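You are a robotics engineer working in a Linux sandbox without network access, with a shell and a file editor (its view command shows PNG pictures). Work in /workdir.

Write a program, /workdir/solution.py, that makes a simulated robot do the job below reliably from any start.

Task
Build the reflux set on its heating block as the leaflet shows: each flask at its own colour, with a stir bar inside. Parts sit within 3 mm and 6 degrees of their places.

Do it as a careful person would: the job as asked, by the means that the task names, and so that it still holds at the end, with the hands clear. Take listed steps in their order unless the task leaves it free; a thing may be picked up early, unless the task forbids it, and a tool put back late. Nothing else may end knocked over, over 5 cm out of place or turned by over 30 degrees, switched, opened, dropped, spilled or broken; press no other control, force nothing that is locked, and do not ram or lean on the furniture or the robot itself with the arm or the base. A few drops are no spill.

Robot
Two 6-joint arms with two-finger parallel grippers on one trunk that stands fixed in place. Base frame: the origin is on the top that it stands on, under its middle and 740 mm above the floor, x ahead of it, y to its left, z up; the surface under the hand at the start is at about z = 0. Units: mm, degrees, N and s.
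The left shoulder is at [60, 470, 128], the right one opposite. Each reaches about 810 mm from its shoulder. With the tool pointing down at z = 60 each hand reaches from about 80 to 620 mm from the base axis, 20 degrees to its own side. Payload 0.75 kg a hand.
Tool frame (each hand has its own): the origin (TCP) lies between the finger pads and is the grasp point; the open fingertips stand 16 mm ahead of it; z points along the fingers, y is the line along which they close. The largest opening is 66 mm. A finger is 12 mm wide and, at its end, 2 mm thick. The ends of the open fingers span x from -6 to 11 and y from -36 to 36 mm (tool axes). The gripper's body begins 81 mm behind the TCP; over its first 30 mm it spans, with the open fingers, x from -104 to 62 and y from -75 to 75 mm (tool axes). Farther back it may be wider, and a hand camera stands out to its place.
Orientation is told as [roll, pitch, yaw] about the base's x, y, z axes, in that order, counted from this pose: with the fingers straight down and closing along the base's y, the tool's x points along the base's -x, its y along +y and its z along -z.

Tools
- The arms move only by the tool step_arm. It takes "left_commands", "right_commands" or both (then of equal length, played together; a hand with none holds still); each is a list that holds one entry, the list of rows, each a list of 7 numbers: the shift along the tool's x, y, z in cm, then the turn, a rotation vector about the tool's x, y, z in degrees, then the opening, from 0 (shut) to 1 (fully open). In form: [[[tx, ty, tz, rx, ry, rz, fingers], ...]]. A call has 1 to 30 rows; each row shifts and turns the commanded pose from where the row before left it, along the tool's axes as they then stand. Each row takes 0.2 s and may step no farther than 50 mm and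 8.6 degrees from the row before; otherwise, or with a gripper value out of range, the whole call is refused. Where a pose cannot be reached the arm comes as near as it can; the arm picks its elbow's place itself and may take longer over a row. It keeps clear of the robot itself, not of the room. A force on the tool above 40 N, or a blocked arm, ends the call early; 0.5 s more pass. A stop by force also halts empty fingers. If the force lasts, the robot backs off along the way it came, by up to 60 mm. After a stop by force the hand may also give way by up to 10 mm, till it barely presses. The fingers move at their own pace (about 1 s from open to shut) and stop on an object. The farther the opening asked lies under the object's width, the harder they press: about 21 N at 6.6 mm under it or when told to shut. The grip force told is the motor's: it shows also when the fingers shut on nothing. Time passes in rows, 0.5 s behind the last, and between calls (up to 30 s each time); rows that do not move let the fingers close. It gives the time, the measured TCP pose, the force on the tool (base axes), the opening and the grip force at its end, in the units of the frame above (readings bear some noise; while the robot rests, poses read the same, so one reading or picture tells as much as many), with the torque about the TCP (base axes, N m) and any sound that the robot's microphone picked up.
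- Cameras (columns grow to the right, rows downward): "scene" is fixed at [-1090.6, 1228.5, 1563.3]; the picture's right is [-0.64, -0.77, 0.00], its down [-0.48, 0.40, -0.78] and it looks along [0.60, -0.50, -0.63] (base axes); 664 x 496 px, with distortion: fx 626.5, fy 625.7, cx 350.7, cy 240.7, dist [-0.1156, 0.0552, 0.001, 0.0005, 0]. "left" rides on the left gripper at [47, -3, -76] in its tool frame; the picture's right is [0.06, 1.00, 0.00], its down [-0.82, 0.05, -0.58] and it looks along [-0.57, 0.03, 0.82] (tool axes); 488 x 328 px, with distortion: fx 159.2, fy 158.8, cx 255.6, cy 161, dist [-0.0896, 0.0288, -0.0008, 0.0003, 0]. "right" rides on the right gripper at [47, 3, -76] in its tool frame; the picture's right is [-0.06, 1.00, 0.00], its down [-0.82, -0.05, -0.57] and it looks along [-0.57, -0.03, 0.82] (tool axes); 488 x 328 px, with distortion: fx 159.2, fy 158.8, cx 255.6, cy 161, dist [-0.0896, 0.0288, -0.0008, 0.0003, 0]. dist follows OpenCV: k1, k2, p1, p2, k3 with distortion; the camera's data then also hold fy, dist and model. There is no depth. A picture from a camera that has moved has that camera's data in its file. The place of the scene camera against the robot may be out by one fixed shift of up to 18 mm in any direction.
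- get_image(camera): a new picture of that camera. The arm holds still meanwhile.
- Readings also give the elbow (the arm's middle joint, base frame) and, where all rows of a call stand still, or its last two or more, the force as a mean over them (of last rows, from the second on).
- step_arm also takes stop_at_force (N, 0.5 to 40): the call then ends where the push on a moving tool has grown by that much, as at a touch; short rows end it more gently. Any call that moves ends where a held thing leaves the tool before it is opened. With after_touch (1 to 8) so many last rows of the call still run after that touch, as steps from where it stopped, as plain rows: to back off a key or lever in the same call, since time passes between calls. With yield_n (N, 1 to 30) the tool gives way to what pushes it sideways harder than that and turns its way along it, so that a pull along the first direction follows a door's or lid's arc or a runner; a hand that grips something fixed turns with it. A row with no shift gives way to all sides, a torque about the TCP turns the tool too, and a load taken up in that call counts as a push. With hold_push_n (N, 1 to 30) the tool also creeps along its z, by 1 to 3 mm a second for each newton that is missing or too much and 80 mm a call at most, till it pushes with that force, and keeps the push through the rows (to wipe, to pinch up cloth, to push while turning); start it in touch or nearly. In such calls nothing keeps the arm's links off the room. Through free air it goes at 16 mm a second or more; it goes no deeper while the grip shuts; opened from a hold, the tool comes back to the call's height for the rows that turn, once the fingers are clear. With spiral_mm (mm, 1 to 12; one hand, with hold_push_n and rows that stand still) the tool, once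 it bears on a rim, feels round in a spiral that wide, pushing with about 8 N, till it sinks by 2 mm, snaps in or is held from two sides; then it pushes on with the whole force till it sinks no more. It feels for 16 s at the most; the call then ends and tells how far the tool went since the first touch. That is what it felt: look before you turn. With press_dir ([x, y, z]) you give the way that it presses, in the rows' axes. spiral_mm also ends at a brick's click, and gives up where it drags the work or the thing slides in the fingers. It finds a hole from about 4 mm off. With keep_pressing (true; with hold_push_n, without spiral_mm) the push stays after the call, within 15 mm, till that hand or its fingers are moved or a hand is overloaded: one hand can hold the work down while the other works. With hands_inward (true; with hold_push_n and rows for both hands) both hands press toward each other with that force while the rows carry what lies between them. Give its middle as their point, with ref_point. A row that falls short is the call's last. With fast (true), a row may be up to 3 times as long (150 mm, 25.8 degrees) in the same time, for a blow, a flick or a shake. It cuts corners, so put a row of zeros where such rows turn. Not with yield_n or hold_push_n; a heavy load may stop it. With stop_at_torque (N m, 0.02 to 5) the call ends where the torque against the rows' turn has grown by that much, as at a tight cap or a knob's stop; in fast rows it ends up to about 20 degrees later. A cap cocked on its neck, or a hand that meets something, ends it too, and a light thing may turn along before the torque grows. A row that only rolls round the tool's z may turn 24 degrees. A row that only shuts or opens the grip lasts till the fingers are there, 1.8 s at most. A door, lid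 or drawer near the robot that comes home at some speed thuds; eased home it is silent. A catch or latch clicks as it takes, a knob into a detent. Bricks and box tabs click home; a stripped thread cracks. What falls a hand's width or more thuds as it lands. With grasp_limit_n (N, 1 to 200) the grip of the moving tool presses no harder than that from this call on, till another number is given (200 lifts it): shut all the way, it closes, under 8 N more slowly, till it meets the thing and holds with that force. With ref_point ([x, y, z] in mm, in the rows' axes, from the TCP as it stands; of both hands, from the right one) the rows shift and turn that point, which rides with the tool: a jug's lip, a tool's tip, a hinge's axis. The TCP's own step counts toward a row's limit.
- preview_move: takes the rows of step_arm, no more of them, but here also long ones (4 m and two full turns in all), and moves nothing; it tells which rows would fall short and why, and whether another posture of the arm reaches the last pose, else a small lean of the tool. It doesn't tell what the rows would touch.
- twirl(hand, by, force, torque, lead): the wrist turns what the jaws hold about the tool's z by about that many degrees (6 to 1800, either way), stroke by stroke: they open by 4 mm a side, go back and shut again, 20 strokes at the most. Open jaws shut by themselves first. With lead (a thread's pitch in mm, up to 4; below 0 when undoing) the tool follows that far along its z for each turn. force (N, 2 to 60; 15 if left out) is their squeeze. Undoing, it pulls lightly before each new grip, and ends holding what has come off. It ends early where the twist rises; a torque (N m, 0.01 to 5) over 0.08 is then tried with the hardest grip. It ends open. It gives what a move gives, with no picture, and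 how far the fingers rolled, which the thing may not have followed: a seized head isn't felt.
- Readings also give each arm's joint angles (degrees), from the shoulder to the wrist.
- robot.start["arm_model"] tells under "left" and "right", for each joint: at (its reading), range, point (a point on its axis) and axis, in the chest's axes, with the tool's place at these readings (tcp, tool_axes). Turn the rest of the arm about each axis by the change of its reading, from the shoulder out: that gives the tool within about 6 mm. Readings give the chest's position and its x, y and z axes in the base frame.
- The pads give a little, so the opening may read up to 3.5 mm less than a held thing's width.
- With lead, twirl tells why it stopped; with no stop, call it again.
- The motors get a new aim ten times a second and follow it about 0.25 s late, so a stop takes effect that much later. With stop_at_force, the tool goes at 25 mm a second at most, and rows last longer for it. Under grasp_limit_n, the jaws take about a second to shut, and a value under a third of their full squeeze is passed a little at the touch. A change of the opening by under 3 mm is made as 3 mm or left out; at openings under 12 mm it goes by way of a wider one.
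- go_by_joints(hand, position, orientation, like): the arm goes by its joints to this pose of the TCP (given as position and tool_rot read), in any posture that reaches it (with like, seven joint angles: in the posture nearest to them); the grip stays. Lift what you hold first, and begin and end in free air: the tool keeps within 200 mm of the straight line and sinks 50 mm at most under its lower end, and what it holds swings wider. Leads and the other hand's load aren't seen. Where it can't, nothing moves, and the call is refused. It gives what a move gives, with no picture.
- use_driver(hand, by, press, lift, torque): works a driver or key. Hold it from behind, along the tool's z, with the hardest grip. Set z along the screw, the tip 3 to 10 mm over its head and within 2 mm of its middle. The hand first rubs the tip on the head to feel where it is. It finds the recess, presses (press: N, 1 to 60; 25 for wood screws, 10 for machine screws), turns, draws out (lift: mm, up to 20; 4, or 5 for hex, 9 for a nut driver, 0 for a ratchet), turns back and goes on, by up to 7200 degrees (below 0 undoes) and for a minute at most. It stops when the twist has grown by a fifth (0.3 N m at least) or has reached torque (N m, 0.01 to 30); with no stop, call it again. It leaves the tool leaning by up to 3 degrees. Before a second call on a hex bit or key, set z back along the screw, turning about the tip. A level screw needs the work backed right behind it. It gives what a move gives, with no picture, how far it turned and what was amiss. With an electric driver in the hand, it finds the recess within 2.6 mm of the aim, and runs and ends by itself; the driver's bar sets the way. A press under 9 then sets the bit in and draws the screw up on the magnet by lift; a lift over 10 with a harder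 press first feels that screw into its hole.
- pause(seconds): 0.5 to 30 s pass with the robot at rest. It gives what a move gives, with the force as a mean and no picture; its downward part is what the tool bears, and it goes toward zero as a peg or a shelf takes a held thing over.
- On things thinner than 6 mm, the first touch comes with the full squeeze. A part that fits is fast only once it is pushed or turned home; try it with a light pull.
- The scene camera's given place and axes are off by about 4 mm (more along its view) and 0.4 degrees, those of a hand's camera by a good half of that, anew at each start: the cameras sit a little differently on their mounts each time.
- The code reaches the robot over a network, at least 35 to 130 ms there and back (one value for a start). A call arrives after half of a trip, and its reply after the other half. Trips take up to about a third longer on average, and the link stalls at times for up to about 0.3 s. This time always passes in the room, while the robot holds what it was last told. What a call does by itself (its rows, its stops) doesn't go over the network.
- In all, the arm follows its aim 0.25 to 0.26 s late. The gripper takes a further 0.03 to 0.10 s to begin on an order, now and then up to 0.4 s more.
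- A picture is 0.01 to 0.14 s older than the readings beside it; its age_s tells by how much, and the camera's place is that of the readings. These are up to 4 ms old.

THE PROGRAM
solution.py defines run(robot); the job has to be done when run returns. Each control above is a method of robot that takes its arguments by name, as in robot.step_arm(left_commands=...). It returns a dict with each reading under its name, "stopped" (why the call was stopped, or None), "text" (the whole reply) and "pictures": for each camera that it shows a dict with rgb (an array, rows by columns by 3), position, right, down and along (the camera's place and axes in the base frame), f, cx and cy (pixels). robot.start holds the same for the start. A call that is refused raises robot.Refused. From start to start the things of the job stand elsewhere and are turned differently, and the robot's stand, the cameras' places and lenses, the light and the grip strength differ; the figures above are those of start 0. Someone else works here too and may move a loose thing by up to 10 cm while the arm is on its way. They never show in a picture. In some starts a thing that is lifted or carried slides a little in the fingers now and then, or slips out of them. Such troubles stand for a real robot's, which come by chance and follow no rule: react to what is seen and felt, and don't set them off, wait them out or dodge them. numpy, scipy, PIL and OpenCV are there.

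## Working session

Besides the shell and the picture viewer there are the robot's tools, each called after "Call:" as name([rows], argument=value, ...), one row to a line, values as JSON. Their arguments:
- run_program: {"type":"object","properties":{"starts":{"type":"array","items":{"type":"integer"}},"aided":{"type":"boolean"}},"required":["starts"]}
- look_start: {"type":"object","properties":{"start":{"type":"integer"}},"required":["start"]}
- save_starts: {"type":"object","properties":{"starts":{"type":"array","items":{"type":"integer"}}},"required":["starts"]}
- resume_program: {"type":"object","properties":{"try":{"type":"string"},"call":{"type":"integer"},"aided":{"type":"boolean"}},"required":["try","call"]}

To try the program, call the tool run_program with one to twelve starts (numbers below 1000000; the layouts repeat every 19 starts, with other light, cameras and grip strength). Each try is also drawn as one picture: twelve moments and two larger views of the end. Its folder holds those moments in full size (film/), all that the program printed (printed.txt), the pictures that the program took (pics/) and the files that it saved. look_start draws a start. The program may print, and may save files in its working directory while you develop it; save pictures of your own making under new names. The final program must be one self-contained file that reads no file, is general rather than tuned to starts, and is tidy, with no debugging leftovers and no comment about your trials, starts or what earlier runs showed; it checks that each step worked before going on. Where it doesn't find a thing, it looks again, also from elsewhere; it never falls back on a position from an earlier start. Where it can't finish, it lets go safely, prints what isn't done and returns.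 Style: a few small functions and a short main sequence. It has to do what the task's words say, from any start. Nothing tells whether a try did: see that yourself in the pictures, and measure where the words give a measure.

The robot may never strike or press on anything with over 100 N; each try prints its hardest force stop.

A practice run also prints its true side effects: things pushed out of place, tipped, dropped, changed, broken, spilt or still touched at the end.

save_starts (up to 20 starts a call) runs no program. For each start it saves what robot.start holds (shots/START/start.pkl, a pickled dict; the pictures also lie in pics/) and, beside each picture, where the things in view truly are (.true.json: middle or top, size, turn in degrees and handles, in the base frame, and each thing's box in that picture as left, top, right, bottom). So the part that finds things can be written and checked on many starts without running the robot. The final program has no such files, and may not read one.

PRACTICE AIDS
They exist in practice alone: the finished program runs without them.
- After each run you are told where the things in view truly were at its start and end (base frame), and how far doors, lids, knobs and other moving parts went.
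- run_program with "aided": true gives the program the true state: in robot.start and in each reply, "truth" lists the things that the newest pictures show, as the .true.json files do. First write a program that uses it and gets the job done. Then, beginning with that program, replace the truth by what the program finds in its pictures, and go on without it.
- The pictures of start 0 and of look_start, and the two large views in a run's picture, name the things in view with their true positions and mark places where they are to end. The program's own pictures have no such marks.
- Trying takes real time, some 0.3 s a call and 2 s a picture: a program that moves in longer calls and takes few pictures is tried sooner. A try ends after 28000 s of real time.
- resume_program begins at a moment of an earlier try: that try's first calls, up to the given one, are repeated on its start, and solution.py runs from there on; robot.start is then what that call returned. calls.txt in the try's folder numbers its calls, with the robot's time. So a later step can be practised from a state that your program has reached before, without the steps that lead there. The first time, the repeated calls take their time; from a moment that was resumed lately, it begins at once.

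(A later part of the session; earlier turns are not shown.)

View /workdir/runs/033_start389/film.png

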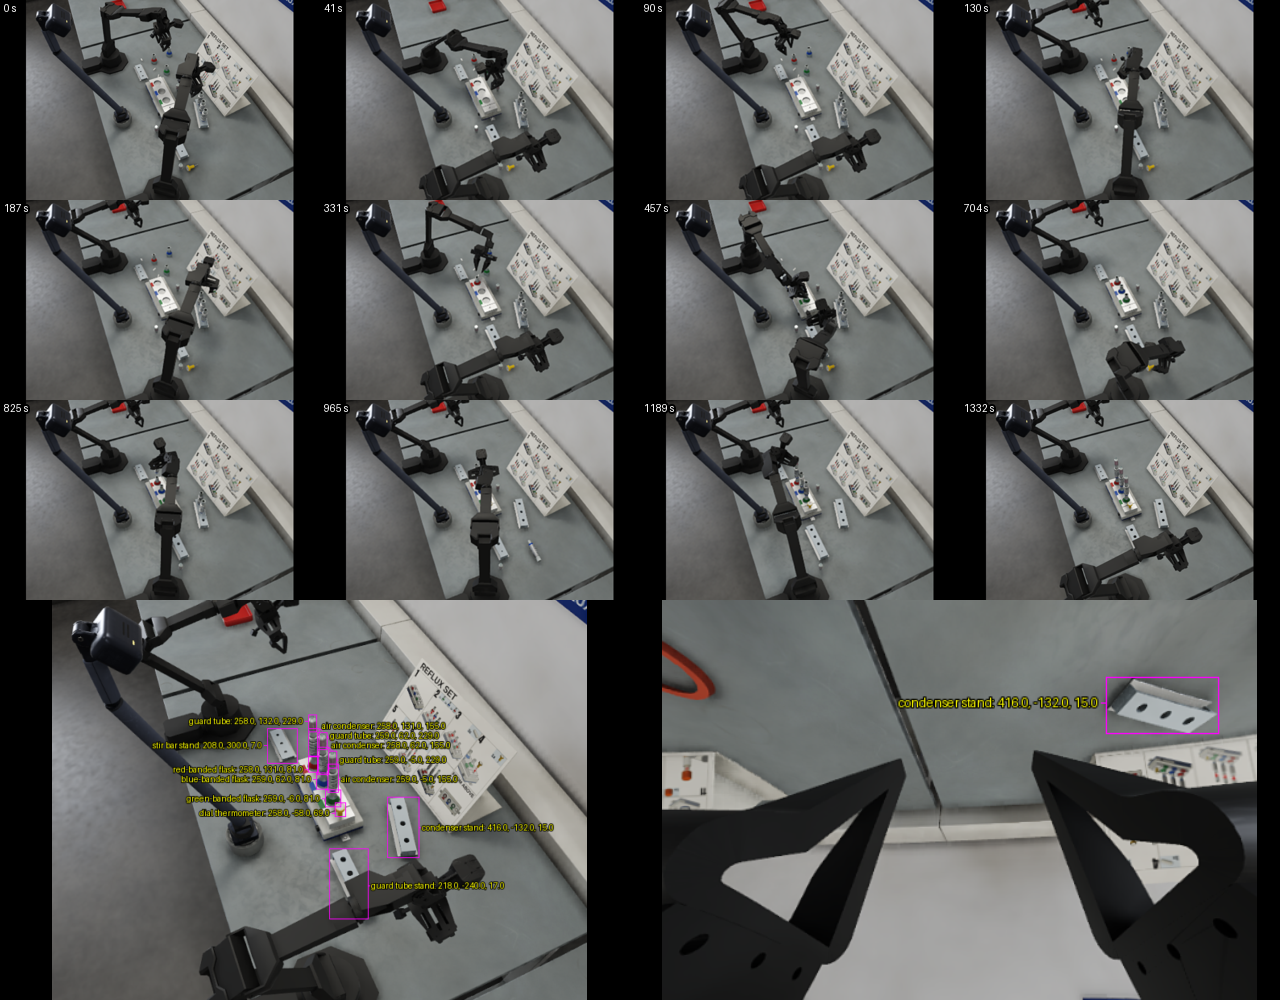

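View /tmp/necks.png

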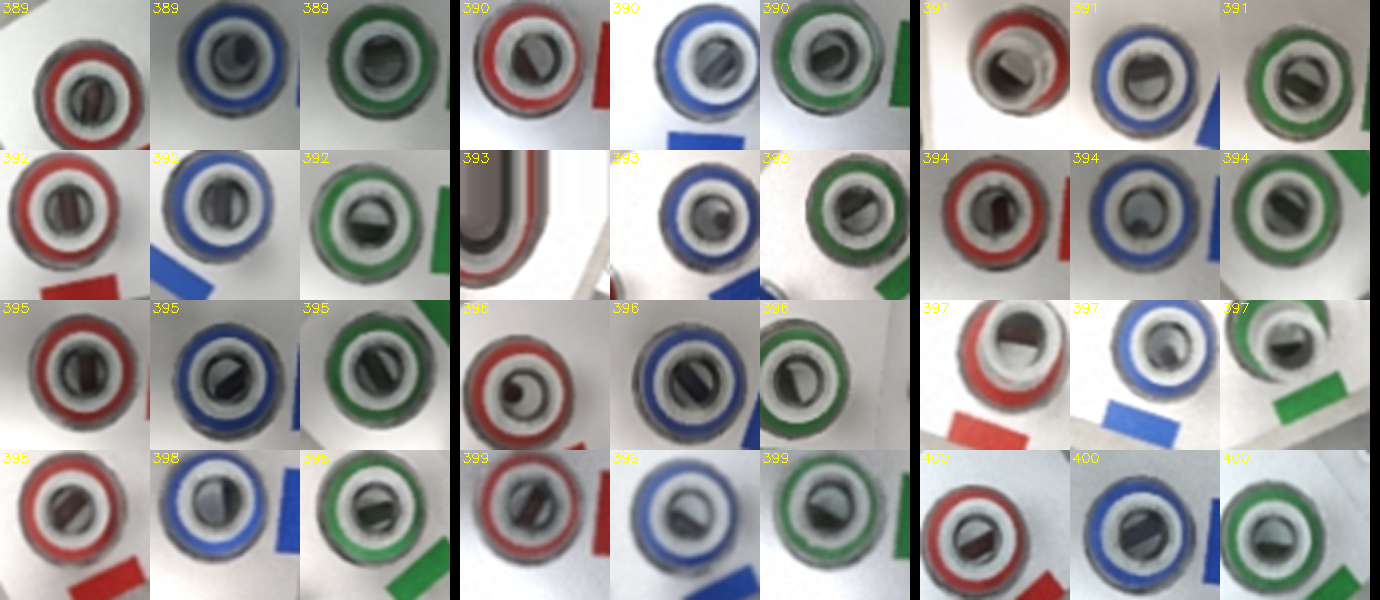

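```bash
cd /workdir; sed -n 480,1000p solution.py
```

```text
class Kind:
    """A kind of round part, with its z axis up as it stands when built in.

    profile: from the foot round the outside, as (z, radius, look of the stretch that begins there); a stretch
        whose look is "" gives no dependable edge
    bulk: drums (from z, to z, radius) that hold it
    stances: ways it can rest, the steadiest first, as (tilt, height of its foot, look and z of the spot that shows it,
        share of its edges that has to be found for it to count as seen)
    holds: ways to grip it
    """

    def __init__(self, name, profile, bulk, stances, holds):
        self.name, self.bulk, self.stances = name, bulk, [Stance(*stance) for stance in stances]
        self.sure = min(stance.sure for stance in self.stances)
        self.holds = sorted(holds, key=lambda hold: hold.cost)
        self.width = self.holds[0].width
        self.balls = np.array([(0, 0, z, min(r, (high - low) / 2 + 3)) for low, high, r in bulk
                               for z in np.linspace(low + min(r, (high - low) / 2), high - min(r, (high - low) / 2), 4)])
        self.corners = np.array([row[:2] for row in profile], float)
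        self.looks = [row[2] for row in profile[:-1]]
        self.length = self.corners[:, 0].max()
        self.middle = self.length / 2 * Z

    def radius(self, z):
        outside = self.corners[:self.corners[:, 0].argmax() + 1]
        return np.interp(z, outside[:, 0], outside[:, 1], left=0, right=0)

    def touching(self, tilt):
        """The pose in which it touches the table at a tilt, with its middle over the origin."""
        frame = spin(Y, tilt) @ pose(-self.middle)
        return shift(Z, -min(at(frame, (r, 0, z))[2] for z, r in self.corners)) @ frame

    def edges(self, eye):
        """The outline and the rings that are seen from the eye."""
        rows, runs = [], unit(np.diff(self.corners, axis=0))
        far, bearing = np.hypot(eye[0], eye[1]) + 1e-6, np.arctan2(eye[1], eye[0])
        tints = np.array([TINTS[look] for look in self.looks], float)

        def add(z, r, angle, along, outward, tint):
            out = np.stack([np.cos(angle), np.sin(angle), 0 * angle], -1)
            along = np.cross(Z, out) if along is None else along[0] * Z + along[1] * out
            points = z[:, None] * Z + r[:, None] * out
            rows.append(np.array([points, along, outward[0] * Z + outward[1] * out, tint + 0 * out]))

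        for k, (dz, dr) in enumerate(runs):
            count = int(norm(self.corners[k + 1] - self.corners[k]) / 2.5) + 1
            z, r = np.linspace(self.corners[k], self.corners[k + 1], 2 * count + 1)[1::2].T
            grazing = (r + dr * (eye[2] - z) / max(dz, 1e-6)) / far
            if self.looks[k] and dz > 0.1 and np.abs(grazing).max() < 0.95:
                for side in (1, -1):
                    add(z, r, bearing + side * np.arccos(grazing), (dz, dr), (-dr, dz), tints[k])
        for k in range(1, len(runs)):
            z, r = self.corners[k]
            angle = bearing + np.linspace(0, 2 * np.pi, int(2 * r) + 4, endpoint=False)
            below, above = (dz * (far * np.cos(angle - bearing) - r) > dr * (eye[2] - z) for dz, dr in runs[k - 1:k + 1])
            marked = below & above & (tints[k - 1] != tints[k]).any()
            for seen, outward, tint in ((below & ~above & bool(self.looks[k - 1]), runs[k - 1], tints[k - 1]),
                                        (above & ~below & bool(self.looks[k]), -runs[k], tints[k]),
                                        (marked, runs[k - 1] + runs[k], tints[k - 1] - tints[k])):
                add(np.full(seen.sum(), z), np.full(seen.sum(), r), angle[seen], None, outward, tint)
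        rows = np.concatenate(rows, axis=1)
        sight = rows[0][:, None] + unit(eye - rows[0])[:, None] * np.arange(2, 80, 2)[:, None]
        return rows[:, ~(norm(sight[..., :2], axis=-1) < self.radius(sight[..., 2]) - 0.3).any(1)]


def holds(z, width, bite, best, extra=0):
    """Grips across a part at a height z, so far ahead of the TCP, with the fingers leaning to its axis by about best."""
    return [Hold(extra + abs(lean - best) / 30 + flip / 120, width, bite,
                 shift(Z, z) @ leaning(0, lean) @ spin(Z, flip) @ pose((-1, 0, -bite)))
            for lean in range(best % 10 + 20, 146, 10) for flip in (0, 180)]


def end_holds(z, width, radius):
    """Grips that close along a part's axis, about a height z and at a radius from the axis."""
    return [Hold(4, width, 12, shift(Z, z) @ leaning(0, 90) @ spin(Z, twist) @ pose((-1, 0, -12 - radius)))
            for twist in (90, 270)]


def flask(colour):
    return Kind(colour + " flask",
                [(0, 0, ""), (0, 17, ""), (5, 21, ""), (10, 21, ""), (20, 18.3, colour), (35.8, 12.7, "plain"),
                 (45.2, 9.3, "plain"), (66.5, 9.7, ""), (68, 10.6, "bright"), (68, 7.0, "dark"), (50, 6.3, "")],
                [(0, 24, 21), (24, 42, 16), (42, 68, 10)], [(0, 0, colour, 27, 0.45), (100.6, 21.9, colour, 27, 0.45)],
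                holds(60, 19, 7, 40))


FLASKS = {colour: flask(colour) for colour in WELLS}
BAR = Kind("stir bar",
           [(0, 0, "plain"), (0.3, 1.55, "plain"), (1.2, 2.85, "plain"), (2.5, 3.7, "plain"), (4, 4, "plain"),
            (21, 4, "plain"), (22.5, 3.7, "plain"), (23.8, 2.85, "plain"), (24.7, 1.55, "plain"), (25, 0, "")],
           [(0, 25, 4)], [(90, 4, "bright", 12.5, 0.62), (0, 5.5, "socket", 19, 0.42)],
           holds(17, 8, 12, 75) + holds(20, 8, 12, 65, 1.5) + end_holds(12.5, 25, 0))
THERMOMETER = Kind("thermometer",
                   [(0, 0, "plain"), (0, 1.3, "plain"), (25, 1.4, "yellow"), (25.2, 6.8, "yellow"), (49.6, 7, "yellow"),
                    (49.7, 13.6, "yellow"), (61, 14, "yellow"), (61, 12, "plain"), (61, 0, "")],
                   [(0, 25, 2), (25, 50, 7), (50, 61, 14)],
                   [(76, 1.5, "yellow", 46, 0.38), (0, 8.5, "yellow", 50, 0.38), (180, 61, "yellow", 48, 0.38)],
                   holds(55.5, 28, 6, 55) + holds(36, 14, 8, 90, 3) + end_holds(55.3, 11.4, 12.5))
CONDENSER = Kind("condenser",
                 [(0, 0, "plain"), (0, 6.3, "plain"), (20, 7.1, ""), (20.2, 10.7, "blue"), (27, 10.7, ""),
                  (28, 14, ""), (93, 14, ""), (98, 9.7, "plain"), (118.5, 9.8, ""), (120, 10.6, "bright"),
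                  (120, 7.0, "dark"), (102, 6.3, "")],
                 [(0, 20, 7.5), (20, 98, 14), (98, 120, 10)], [(90, 14, "blue", 23.5, 0.38), (0, 10, "dark", 120, 0.38)],
                 holds(70, 28, 4, 45) + holds(50, 28, 4, 75, 3))
TUBE = Kind("guard tube",
            [(0, 0, "plain"), (0, 6.3, "plain"), (19, 7.1, ""), (21.7, 9.6, "pink"), (51.6, 9.6, ""),
             (55, 11, ""), (61, 3.7, "plain"), (68, 3.7, "plain"), (68, 0, "")],
            [(0, 19, 7.5), (19, 60, 11), (60, 68, 4)],
            [(90, 11, "pink", 36, 0.34), (0, 0, "pink", 36, 0.3), (45, 4.5, "pink", 36, 0.38)],
            holds(40, 22, 7, 55) + holds(50, 22, 7, 55, 1.5))


class Part:
    def __init__(self, kind, frame, share=1):
        self.kind, self.frame, self.share, self.tries = kind, frame, share, []

    @property
    def middle(self):
        return self.frame[:3, 3] + self.frame[:3, 2] * self.kind.length / 2

    @property
    def stance(self):
        return min(self.kind.stances, key=lambda stance: abs(stance.tilt - tilt_of(self.frame)))

    def solids(self):
        return [drum(self.frame, *size) for size in self.kind.bulk]


def contrast(kind, frame, views, shifts, blur):
    """How well the views show the kind's edges at a pose, for each shift of it; blur is the leeway in mm."""
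    total, count = np.zeros(len(shifts)), np.zeros(len(shifts))
    for view in views:
        points, along, outward, tint = kind.edges(at(inv(frame), view.camera[:3, 3]))[:, ::2]
        points, along, outward = carry(frame, points), along @ frame[:3, :3].T, outward @ frame[:3, :3].T
        sight = points - view.camera[:3, 3]
        across = unit(np.cross(sight, along)) * np.maximum(blur, norm(sight, axis=1, keepdims=True) / 130)
        across *= np.where((across * outward).sum(1, keepdims=True) < 0, -1, 1)
        inner, clear = view.sample(view.project(shifts[:, None] + points - across))
        outer, also = view.sample(view.project(shifts[:, None] + points + across))
        fall = (inner - outer) / (inner + outer + 0.4).mean(2, keepdims=True)
        as_tinted = (fall * unit(tint)).sum(2) / np.where(is_colour(tint), 0.05, 0.15)
        strength = np.where(tint.any(1), as_tinted, norm(fall, axis=2) / 0.4)
        total += (np.tanh(strength) * (clear & also)).sum(1)
        count += (clear & also).sum(1)
    return total / (count + 15)


def likeliest(kind, frames, shifts, views, blur):
    """The poses, each with the best of the shifts, in order of how well the views show the kind there."""
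    scores = np.array([contrast(kind, frame, views, shifts, blur) for frame in frames])
    return [pose(shifts[scores[k].argmax()]) @ frames[k] for k in np.argsort(-scores.max(1))]


def best_fit(kind, frames, views, *arguments):
    return max((fit(kind, frame, views, *arguments) for frame in frames), key=lambda pair: pair[1])


def stance_slack(frame):
    """How far a resting part's pose may be from its stance."""
    slant = slant_of(frame)
    return (8, 8, 2, 0.7, 0.7, 0.1) if slant < 10 else (8, 8, 2, 1, 1, 8) if slant > 70 else (8, 8, 4, 6, 6, 8)


def lock_on(kind, stance, spot, views, solids, within):
    """The best fitting pose of a part that rests in a stance with its spot near a point, and the share of edges found."""
    step = max(2, within / 4)
    headings = np.arange(0, 1 if stance.tilt % 180 == 0 else 180 if kind is BAR else 360, 15)
    frames = shift(Z, stance.foot) @ spin(Z, headings) @ spin(Y, stance.tilt)
    frames = pose((spot - at(frames, stance.z * Z)) * (1, 1, 0)) @ frames
    offsets = np.arange(-within, within + 0.1, step)
    ranked = likeliest(kind, frames, combinations(offsets, offsets, [0]).T, views[:4], 0.8 * step)
    second = [frame for frame in ranked if frame[:2, 2] @ ranked[0][:2, 2] < -0.3] or frames
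    return best_fit(kind, (ranked[0], second[0]), views, stance_slack(frames[0]), solids)


# ---------------------------------------------------------------- keeping clear of things

def box(frame, low, high):
    """A solid: the way into its own frame, its half sizes and the radius of its upright edges."""
    return inv(frame @ pose(np.add(low, high) / 2)), np.subtract(high, low) / 2, 0


def drum(frame, low, high, radius):
    return inv(frame @ shift(Z, (low + high) / 2)), np.array([0, 0, (high - low) / 2]), radius


def distance(solids, points):
    """How far points are outside the nearest solid, up to 150 mm."""
    flat = np.float32(points).reshape(-1, 3)
    nearest = np.full(len(flat), 150, np.float32)
    for inward, half, radius in solids:
        x, y, z = np.abs(np.float32(inward[:3, :3]) @ flat.T + np.float32(inward[:3, 3:])) - np.float32(half)[:, None]
        around = np.sqrt(x.clip(0) ** 2 + y.clip(0) ** 2) + np.maximum(x, y).clip(None, 0) - radius
        nearest = np.minimum(nearest, np.sqrt(around.clip(0) ** 2 + z.clip(0) ** 2) + np.maximum(around, z).clip(None, 0))
    return nearest.reshape(np.shape(points)[:-1])


def hand_balls(opening):
    """The gripper as balls (x, y, z, radius) in the tool frame."""
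    slices = [(14.5, -4.5, 6.5, 1.5), (8, -3.5, 7.5, 2.5), (0, -3, 8, 4), (-10, -4, 10, 6), (-22, -5, 11, 9),
              (-40, -8, 14, 13), (-62, -10, 14, 15)]
    fingers = [(x, side * (opening / 2 + r), z, r) for z, low, high, r in slices for x in np.linspace(low, high, 3)
               for side in (1, -1)]
    rail = [(x, y, -87, 17) for x in (-10, 10) for y in range(-66, 67, 22)]
    body = [(-6, 0, z, 42) for z in (-125, -160, -200)]
    return np.array(fingers + rail + body + [(-55, 0, -118, 30), (-85, 0, -118, 30), (53, 0, -83, 14), (38, 0, -100, 18)])


ROBOT = [drum(np.eye(4), 0, 55, 62), drum(np.eye(4), 0, 125, 50), drum(pose(100 * Z, -22 * Y), 0, 700, 35),
         *(drum(pose(shoulder(side) * (1, 1, 0)), 0, high, r) for side in (1, -1) for high, r in ((20, 120), (190, 75)))]
APPROACH = 45
FOREARM_BALLS = np.array([(x, 0, 0, 40) for x in range(40, 301, 43)])


def arm_balls(arm, joints, opening=None):
    """Centres and radii of balls that cover the forearm and the hand: as it is, or empty with a given opening."""
    _, fore, tool = arm.links(joints)
    hand = hand_balls(arm.gap if opening is None else opening)
    if arm.load and opening is None:
        balls = arm.load.kind.balls
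        hand = np.r_[hand, np.c_[carry(arm.grip, balls[:, :3]), balls[:, 3]]]
    centres = np.concatenate([carry(tool, hand[:, :3]), carry(fore, FOREARM_BALLS[:, :3])], -2)
    return centres, np.r_[hand[:, 3], FOREARM_BALLS[:, 3]]


def arm_solids(arm, tool):
    """Solids round the fingers, the hand and the forearm at a tool pose."""
    fore = arm.links(arm.solve(tool))[1]
    return [box(tool, (-12, -45, -75), (16, 45, 16)), box(tool, (-115, -85, -240), (68, 85, -70)),
            drum(fore @ spin(Y, 90), 0, 340, 45)]


def room(arm, joints, solids, opening=None):
    """The gap between the arm and the solids or the table in each posture; fingertips may go down to the table."""
    gaps = np.full(joints.shape[:-1], -99.0)
    valid = ((joints > JOINT_LOW - 3) & (joints < JOINT_HIGH + 3)).all(-1)
    if valid.any():
        centres, radii = arm_balls(arm, joints[valid], opening)
        gaps[valid] = (np.minimum(distance(solids, centres), centres[..., 2] + 10 * (radii < 8)) - radii).min(-1)
    return gaps


def strain(joints):
    """A cost that grows as joints near the ends of their ranges."""
    margin = np.minimum(joints - JOINT_LOW, JOINT_HIGH - joints)
    return ((1 - margin / 15).clip(0) ** 2).sum(-1) + 99 * (margin < 0).any(-1)


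def effort(start, goal):
    return norm((goal - start) * (1, 1, 0.8, 0.5, 0.5, 0.35), axis=-1)


def ways_out(arm, joints):
    """No waypoint, or one that is raised and drawn back from a posture."""
    tool = arm.links(joints)[2]
    inward = unit((shoulder(arm.side) - tool[:3, 3]) * (1, 1, 0))
    outs = arm.solve(np.array([pose(up * Z + pull * inward) @ tool @ shift(Z, -back) for up, pull, back in
                               ((40, 0, 0), (90, 0, 0), (30, 0, 50), (100, 40, 60), (170, 30, 0), (220, 100, 0),
                                (50, 70, 0), (100, 150, 0))]))
    return [[]] + [[out] for out in outs if strain(out) < 50]


def ways_round(arm, goal):
    """No waypoint, or one high above the middle of the way, with the hand turned to any side."""
    place = (arm.tool + arm.links(goal)[2])[:3, 3] / 2
    turns = spin(Z, np.arange(0, 360, 30)) @ pose(turn=turn_of(arm.tool))
    overs = arm.solve(np.concatenate([pose((*place[:2], z)) @ turns for z in (190, 300)]))
    return [[], [parking(arm)]] + [[over] for over in overs if strain(over) < 50]


def route(arm, goal, solids):
    """The corners of a short way to the joint angles that keeps high and well clear, and a flask upright, if any."""
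    def roughness(a, b):
        key = (*a, *b)
        if key not in known:
            way = np.linspace(a, b, int(effort(a, b) / 1.2) + 3)
            away = np.array([effort(start, way), effort(way, goal)])
            wanted, gaps = np.minimum(25, (ends[:, None] + 1.2 * away).min(0)), room(arm, way, solids)
            low = (np.minimum(85, 4 * away.min(0)) - room(arm, way, [])).clip(0).max()
            tilt = (tilt_of(arm.links(way)[2] @ arm.grip).max() - tilt_of(arm.tool @ arm.grip)).clip(0) if spills else 0
            barred = (gaps < np.minimum(wanted, 10) - 4).any() or tilt > 28
            known[key] = 1e4 * barred + 6 * (wanted - gaps).clip(0).max() + low + 2 * tilt
        return known[key]

    start, known, best = arm.joints, {}, (1e4, [])
    ends, spills = room(arm, np.array([start, goal]), solids), bool(arm.load) and arm.load.kind in FLASKS.values()
    paths = [np.array([start, *first, *between, *last, goal])
             for first, between, last in product(ways_out(arm, start), ways_round(arm, goal), ways_out(arm, goal))]
    for cost, path in sorted(((effort(p[:-1], p[1:]).sum() + 10 * len(p), p) for p in paths), key=lambda pair: pair[0]):
        for a, b in zip(path, path[1:]):
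            cost += roughness(a, b) if cost < best[0] else 0
        best = min(best, (cost, path), key=lambda pair: pair[0])
    return list(best[1][1:])


def travel(arm, goals, solids):
    """Goes to the first of several sets of joint angles to which there is a clear way."""
    corners = next(filter(None, (route(arm, goal, solids) for goal in goals)), None)
    if not corners:
        raise NoWay(f"the {arm.name} arm has no clear way")
    for corner in corners:
        arm.follow([corner])


def cheapest(choices, costs, limit):
    """The cheapest choice and some others that cost less than the limit, in order."""
    order = np.argsort(costs)[[0, 1, 3, 6, 12, 24]]
    return choices[order[costs[order] < limit]]


def back_off(arm, solids):
    """Draws the hand back or up, whichever leaves more room, unless it is in free air."""
    if room(arm, arm.joints[None], solids)[0] < 15:
        back = np.maximum(-arm.tool[:3, 2], (-1, -1, 0.1))
        tools = pose(np.multiply.outer(np.linspace(0.15, 1, 7), APPROACH * unit(np.array([back, back + Z, Z])))) @ arm.tool
        crowding = (15 - room(arm, arm.solve(tools), solids)).clip(0) ** 2
        arm.slide(tools[-1, (crowding.sum(0) * (1, 1.3, 1.3)).argmin()], 12)


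def parking(arm):
    return arm.solve(pose((280, 470 * arm.side, 260)) @ leaning(0, 20))


def combinations(*axes):
    return np.array(list(product(*axes)), float).T


def viewpoints(arm, point, solids, earlier=(), ranges=(50, 85, 130), leans=(0, 18, 36), along=np.zeros(3)):
    """Sets of joint angles for a near, clear look at a point: along a given line, or unlike the earlier views."""
    heading, lean, away = combinations(range(0, 360, 15), leans, ranges)
    tools = pose(point) @ leaning(heading, lean) @ pose(np.outer(away + 76, (0.2, 0, -1)) + (-47, 0, 76))
    joints, eyes = arm.solve(tools), at(tools, (47, 0, -76))
    sights = unit(eyes - point)
    cost = effort(arm.joints, joints) / 60 + strain(joints) + (away - ranges[0]) / 70 - 8 * np.abs(sights @ along)
    cost += 2 * (distance(solids, point + sights[:, None] * np.arange(35, 130, 10)[:, None]).min(1) < 4)
    for view in earlier:
        apart = np.degrees(np.arccos((sights @ unit(view.camera[:3, 3] - point)).clip(-1, 1)))
        cost += 4 * (1 - apart / 45).clip(0) ** 2
    gaps = room(arm, joints, solids)
    return cheapest(joints, cost + (25 - gaps).clip(0) / 10 + 99 * (gaps < 14), 50)


# ---------------------------------------------------------------- searching the table

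CELL = 2.5
TABLE = (-90, -520), (660, 645)
RACK_PITCH = 55


def cells_of(low, high, z):
    x, y = np.meshgrid(np.arange(low[0], high[0], CELL), np.arange(low[1], high[1], CELL), indexing="ij")
    return np.stack([x, y, np.full_like(x, z)], -1)


def mosaic(views, cells, look):
    """A map of how strongly the views show a look at a grid of points; near and steep views count most."""
    total, weight = np.zeros(cells.shape[:2]), np.full(cells.shape[:2], 0.03)
    for view in views:
        eye = view.camera[:3, 3]
        near = np.ix_(np.abs(cells[:, 0, 0] - eye[0]) < 330, np.abs(cells[0, :, 1] - eye[1]) < 330)
        if cells[near].size:
            colour, clear = view.sample(view.project(cells[near]))
            away = norm(eye - cells[near], axis=-1)
            share = clear * (eye[2] - cells[near][..., 2]).clip(0) / away * (100 / (away + 150)) ** 2
            total[near] += share * showing(colour, look)
            weight[near] += share
    return np.float32(total / weight)


def find_plate(name, views, height, half, holes, yaws, solids):
    """The pose of a bright rectangle with dark holes (y, radius) that lies level at a height, clear of the solids."""
    cells = cells_of(*TABLE, height)
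    level, free = mosaic(views, cells, "bright"), distance(solids, cells - Z) > 10
    reach = CELL * (int(max(half) / CELL) + 8)
    around, best = cells_of((-reach, -reach), (reach + 1, reach + 1), 0), (0.1, None)
    for yaw in yaws:
        points = around @ spin(Z, yaw)[:3, :3]
        outside = (np.abs(points[..., :2]) - half).max(-1)
        dark = np.any([norm(points - y * Y, axis=-1) < r for y, r in holes], axis=0)
        bright, rim = (outside < 0) & ~dark, (outside > 0) & (outside < 10)
        kernels = [bright / bright.sum() - other / other.sum() for other in (rim, dark) if other.any()]
        scores = [cv2.filter2D(level, -1, kernel) for kernel in kernels]
        score = np.min(scores, axis=0) * 0.5 + np.mean(scores, axis=0) * 0.5
        score = (score * free).ravel()
        if score.max() > best[0]:
            best = (score.max(), pose(cells.reshape(-1, 3)[score.argmax()] * (1, 1, 0), yaw * Z))
    if best[1] is None:
        raise Failed(f"the {name} was not found")
    return best[1]


def stand(frame, length, height):
    return [box(frame, (-half, -length / 2, 0), (half, length / 2, top)) for half, top in ((28, 4), (21, height))]


def find_rack(views, solids):
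    """The condensers in their stand, in order. It holds three in a row, so any two lead to the third."""
    stance, rows = CONDENSER.stances[1], []

    def third(foot):
        spot = foot + stance.z * Z
        near = best_views(views, spot, solids) or views
        return Part(CONDENSER, *lock_on(CONDENSER, stance, spot, near, solids, 8))

    for one, other in permutations(search(CONDENSER, 3, views, solids, [], [stance]), 2):
        a, b = one.frame[:3, 3], other.frame[:3, 3]
        if abs(norm(b - a) - RACK_PITCH) < 8:
            rows.append([one, other, third(2 * b - a)])
        elif abs(norm(b - a) - 2 * RACK_PITCH) < 8:
            rows.append([one, third((a + b) / 2), other])
    if not rows:
        raise Failed("the condenser stand was not found")
    return [part for part in max(rows, key=lambda row: sum(part.share for part in row)) if part.share > stance.sure]


def find_fixtures(views, block):
    """Solids for the block, the leaflet and the stands, the stir bar stand's holes, and the condensers in their stand."""
    solids = ROBOT + [box(block, *corners) for corners in BLOCK_BULK]
    near_side = box(block, (-700, -900, 0), (70, 900, 50))
    leaflet = find_plate("leaflet", views, 9, (9, 210), [], range(-30, 31), solids + [near_side])
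    solids.append(box(leaflet @ pose((-7, 0, 4), 29 * Y), (0, -214, -20), (150, 214, 300)))
    tubes = find_plate("guard tube stand", views, 34, (21, 94), [(-66, 7), (-22, 7), (22, 7)], range(0, 360, 2), solids)
    solids += stand(tubes, 188, 34)
    bars = find_plate("stir bar stand", views, 14, (20, 66), [(-40, 5), (0, 5), (40, 5)], range(0, 180, 2), solids)
    solids += stand(bars, 132, 14)
    racked = find_rack(views, solids)
    first, last = racked[0].middle * (1, 1, 0), racked[-1].middle * (1, 1, 0)
    x, y, _ = last - first
    unsure = max(2 * RACK_PITCH - np.hypot(x, y), 0)  # an empty place may be at either end
    solids += stand(pose((first + last) / 2, np.degrees(np.arctan2(-x, y)) * Z), 177 + unsure, 30)
    return solids, carry(bars, np.array([(0, y, 14) for y in (-40, 0, 40)])), racked


def best_views(views, point, solids, count=6):
    """The nearest views that show a point freely."""
    def cost(view):
        clear = view.sample(view.project(point + 12 * np.array([[X, -X, Y, -Y, Z, -Z]])))[1].mean()
        far = norm(view.camera[:3, 3] - point) + 600 * (1 - clear)
        return far if far > 500 else far + 500 * view.hidden(point[None], solids, 12)[0]
    costs = [cost(view) for view in views]
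    return [views[k] for k in np.argsort(costs)[:count] if costs[k] < 500]


def spots(views, cells, look, size, solids):
    """(strength, point) for patches of about a size that show a look more than most of their surroundings."""
    level = cv2.GaussianBlur(mosaic(views, cells, look), (0, 0), size / 4 / CELL)
    ring = at(spin(Z, np.arange(0, 360, 30)), (size * 0.7 + 10) / CELL * X)[:, :2]
    score = level - np.sort([np.roll(level, np.int32(np.rint(step)), (0, 1)) for step in ring], axis=0)[-4]
    peaks = (score == maximum_filter(score, 9)) & (score > 0.02) & (distance(solids, cells) > 2)
    return list(zip(score[peaks], cells[peaks]))


def is_plugged(views, socket):
    level = mosaic(views, cells_of(socket - 10, socket + 11, socket[2]), "bright")
    return np.median(level) - level[3:6, 3:6].mean() < 0.42


def is_buried(part, solids):
    balls = part.kind.balls
    return (distance(solids, carry(part.frame, balls[:, :3])) < balls[:, 3] / 4 - 1).any()


def search(kind, count, views, solids, sockets, stances=None):
    """Up to count parts of a kind that the views show on the table, clear of the solids, the surest first."""
    leads, found = [], []
    for stance in stances or kind.stances:
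        if stance.look == "socket":
            seen = [(0, socket) for socket in sockets if is_plugged(views, socket)]
        else:
            cells = cells_of(*TABLE, stance.foot + stance.z * np.cos(np.radians(stance.tilt)))
            seen = spots(views, cells, stance.look, 10 if stance.look == "dark" else kind.width, solids)
        seen = sorted(seen, key=lambda pair: -pair[0])[:count + (21 if stance.tilt == 0 else 5)]
        leads += [(rank, stance, spot) for rank, (_, spot) in enumerate(seen)]
    for rank, stance, spot in sorted(leads, key=lambda lead: lead[0]):
        if rank >= count and sum(part.share > 1.2 * part.stance.sure for part in found) >= count:
            break
        near = best_views(views, spot, solids)
        if len(near) > 1:
            part = Part(kind, *lock_on(kind, stance, spot, near, solids, 4 + kind.radius(stance.z)))
            rivals = [other for other in found if distance(other.solids(), part.middle) < 2]
            needed = max([stance.sure] + [other.share for other in rivals])
            if part.share > needed and not (stance.tilt and is_buried(part, solids)):
                found = [other for other in found if other not in rivals] + [part]
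    return sorted(found, key=lambda part: part.stance.sure - part.share)[:count]


# ---------------------------------------------------------------- what is known of the table

UNSEEN = ROBOT + [box(np.eye(4), (-150, -600, 0), (700, 600, 140)), box(np.eye(4), (480, -600, 0), (700, 600, 280))]
PATCHES = (300, 70), (450, 70), (450, 250), (430, 430), (280, 450), (300, 260), (160, 330), (10, 270), (30, 140), (160, 130)
COUNTS = {**dict.fromkeys(FLASKS.values(), 1), THERMOMETER: 1, CONDENSER: 3, TUBE: 3, BAR: 3}


class Bench:
    """The arms, the fixed things, and the parts: loose, built in, or lost near a last known pose."""

    def __init__(self, robot):
        self.arms = [Arm(robot, "left", 1), Arm(robot, "right", -1)]
        self.block, self.fixtures, self.sockets, self.surveys = None, UNSEEN, [], 0
        self.loose, self.built, self.lost = [], [], []

    def other(self, arm):
        return self.arms[arm is self.arms[0]]

    def missing(self, kind):
        return COUNTS[kind] - sum(part.kind is kind for part in self.loose + self.built)

    def lose(self, part):
        self.loose = [other for other in self.loose if other is not part]
        self.lost.append(part)

    def things(self, without=None):
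        return self.fixtures + [solid for part in self.loose + self.built if part is not without for solid in part.solids()]

    def solids(self, arm):
        """All that an arm has to keep clear of, with the ground on which a lost part may stand."""
        other = self.other(arm)
        unseen = [drum(pose(part.middle * (1, 1, 0)), 0, 70, 120) for part in self.lost]
        load = Part(other.load.kind, other.tool @ other.grip).solids() if other.load else []
        return self.things() + unseen + arm_solids(other, other.tool) + load
```

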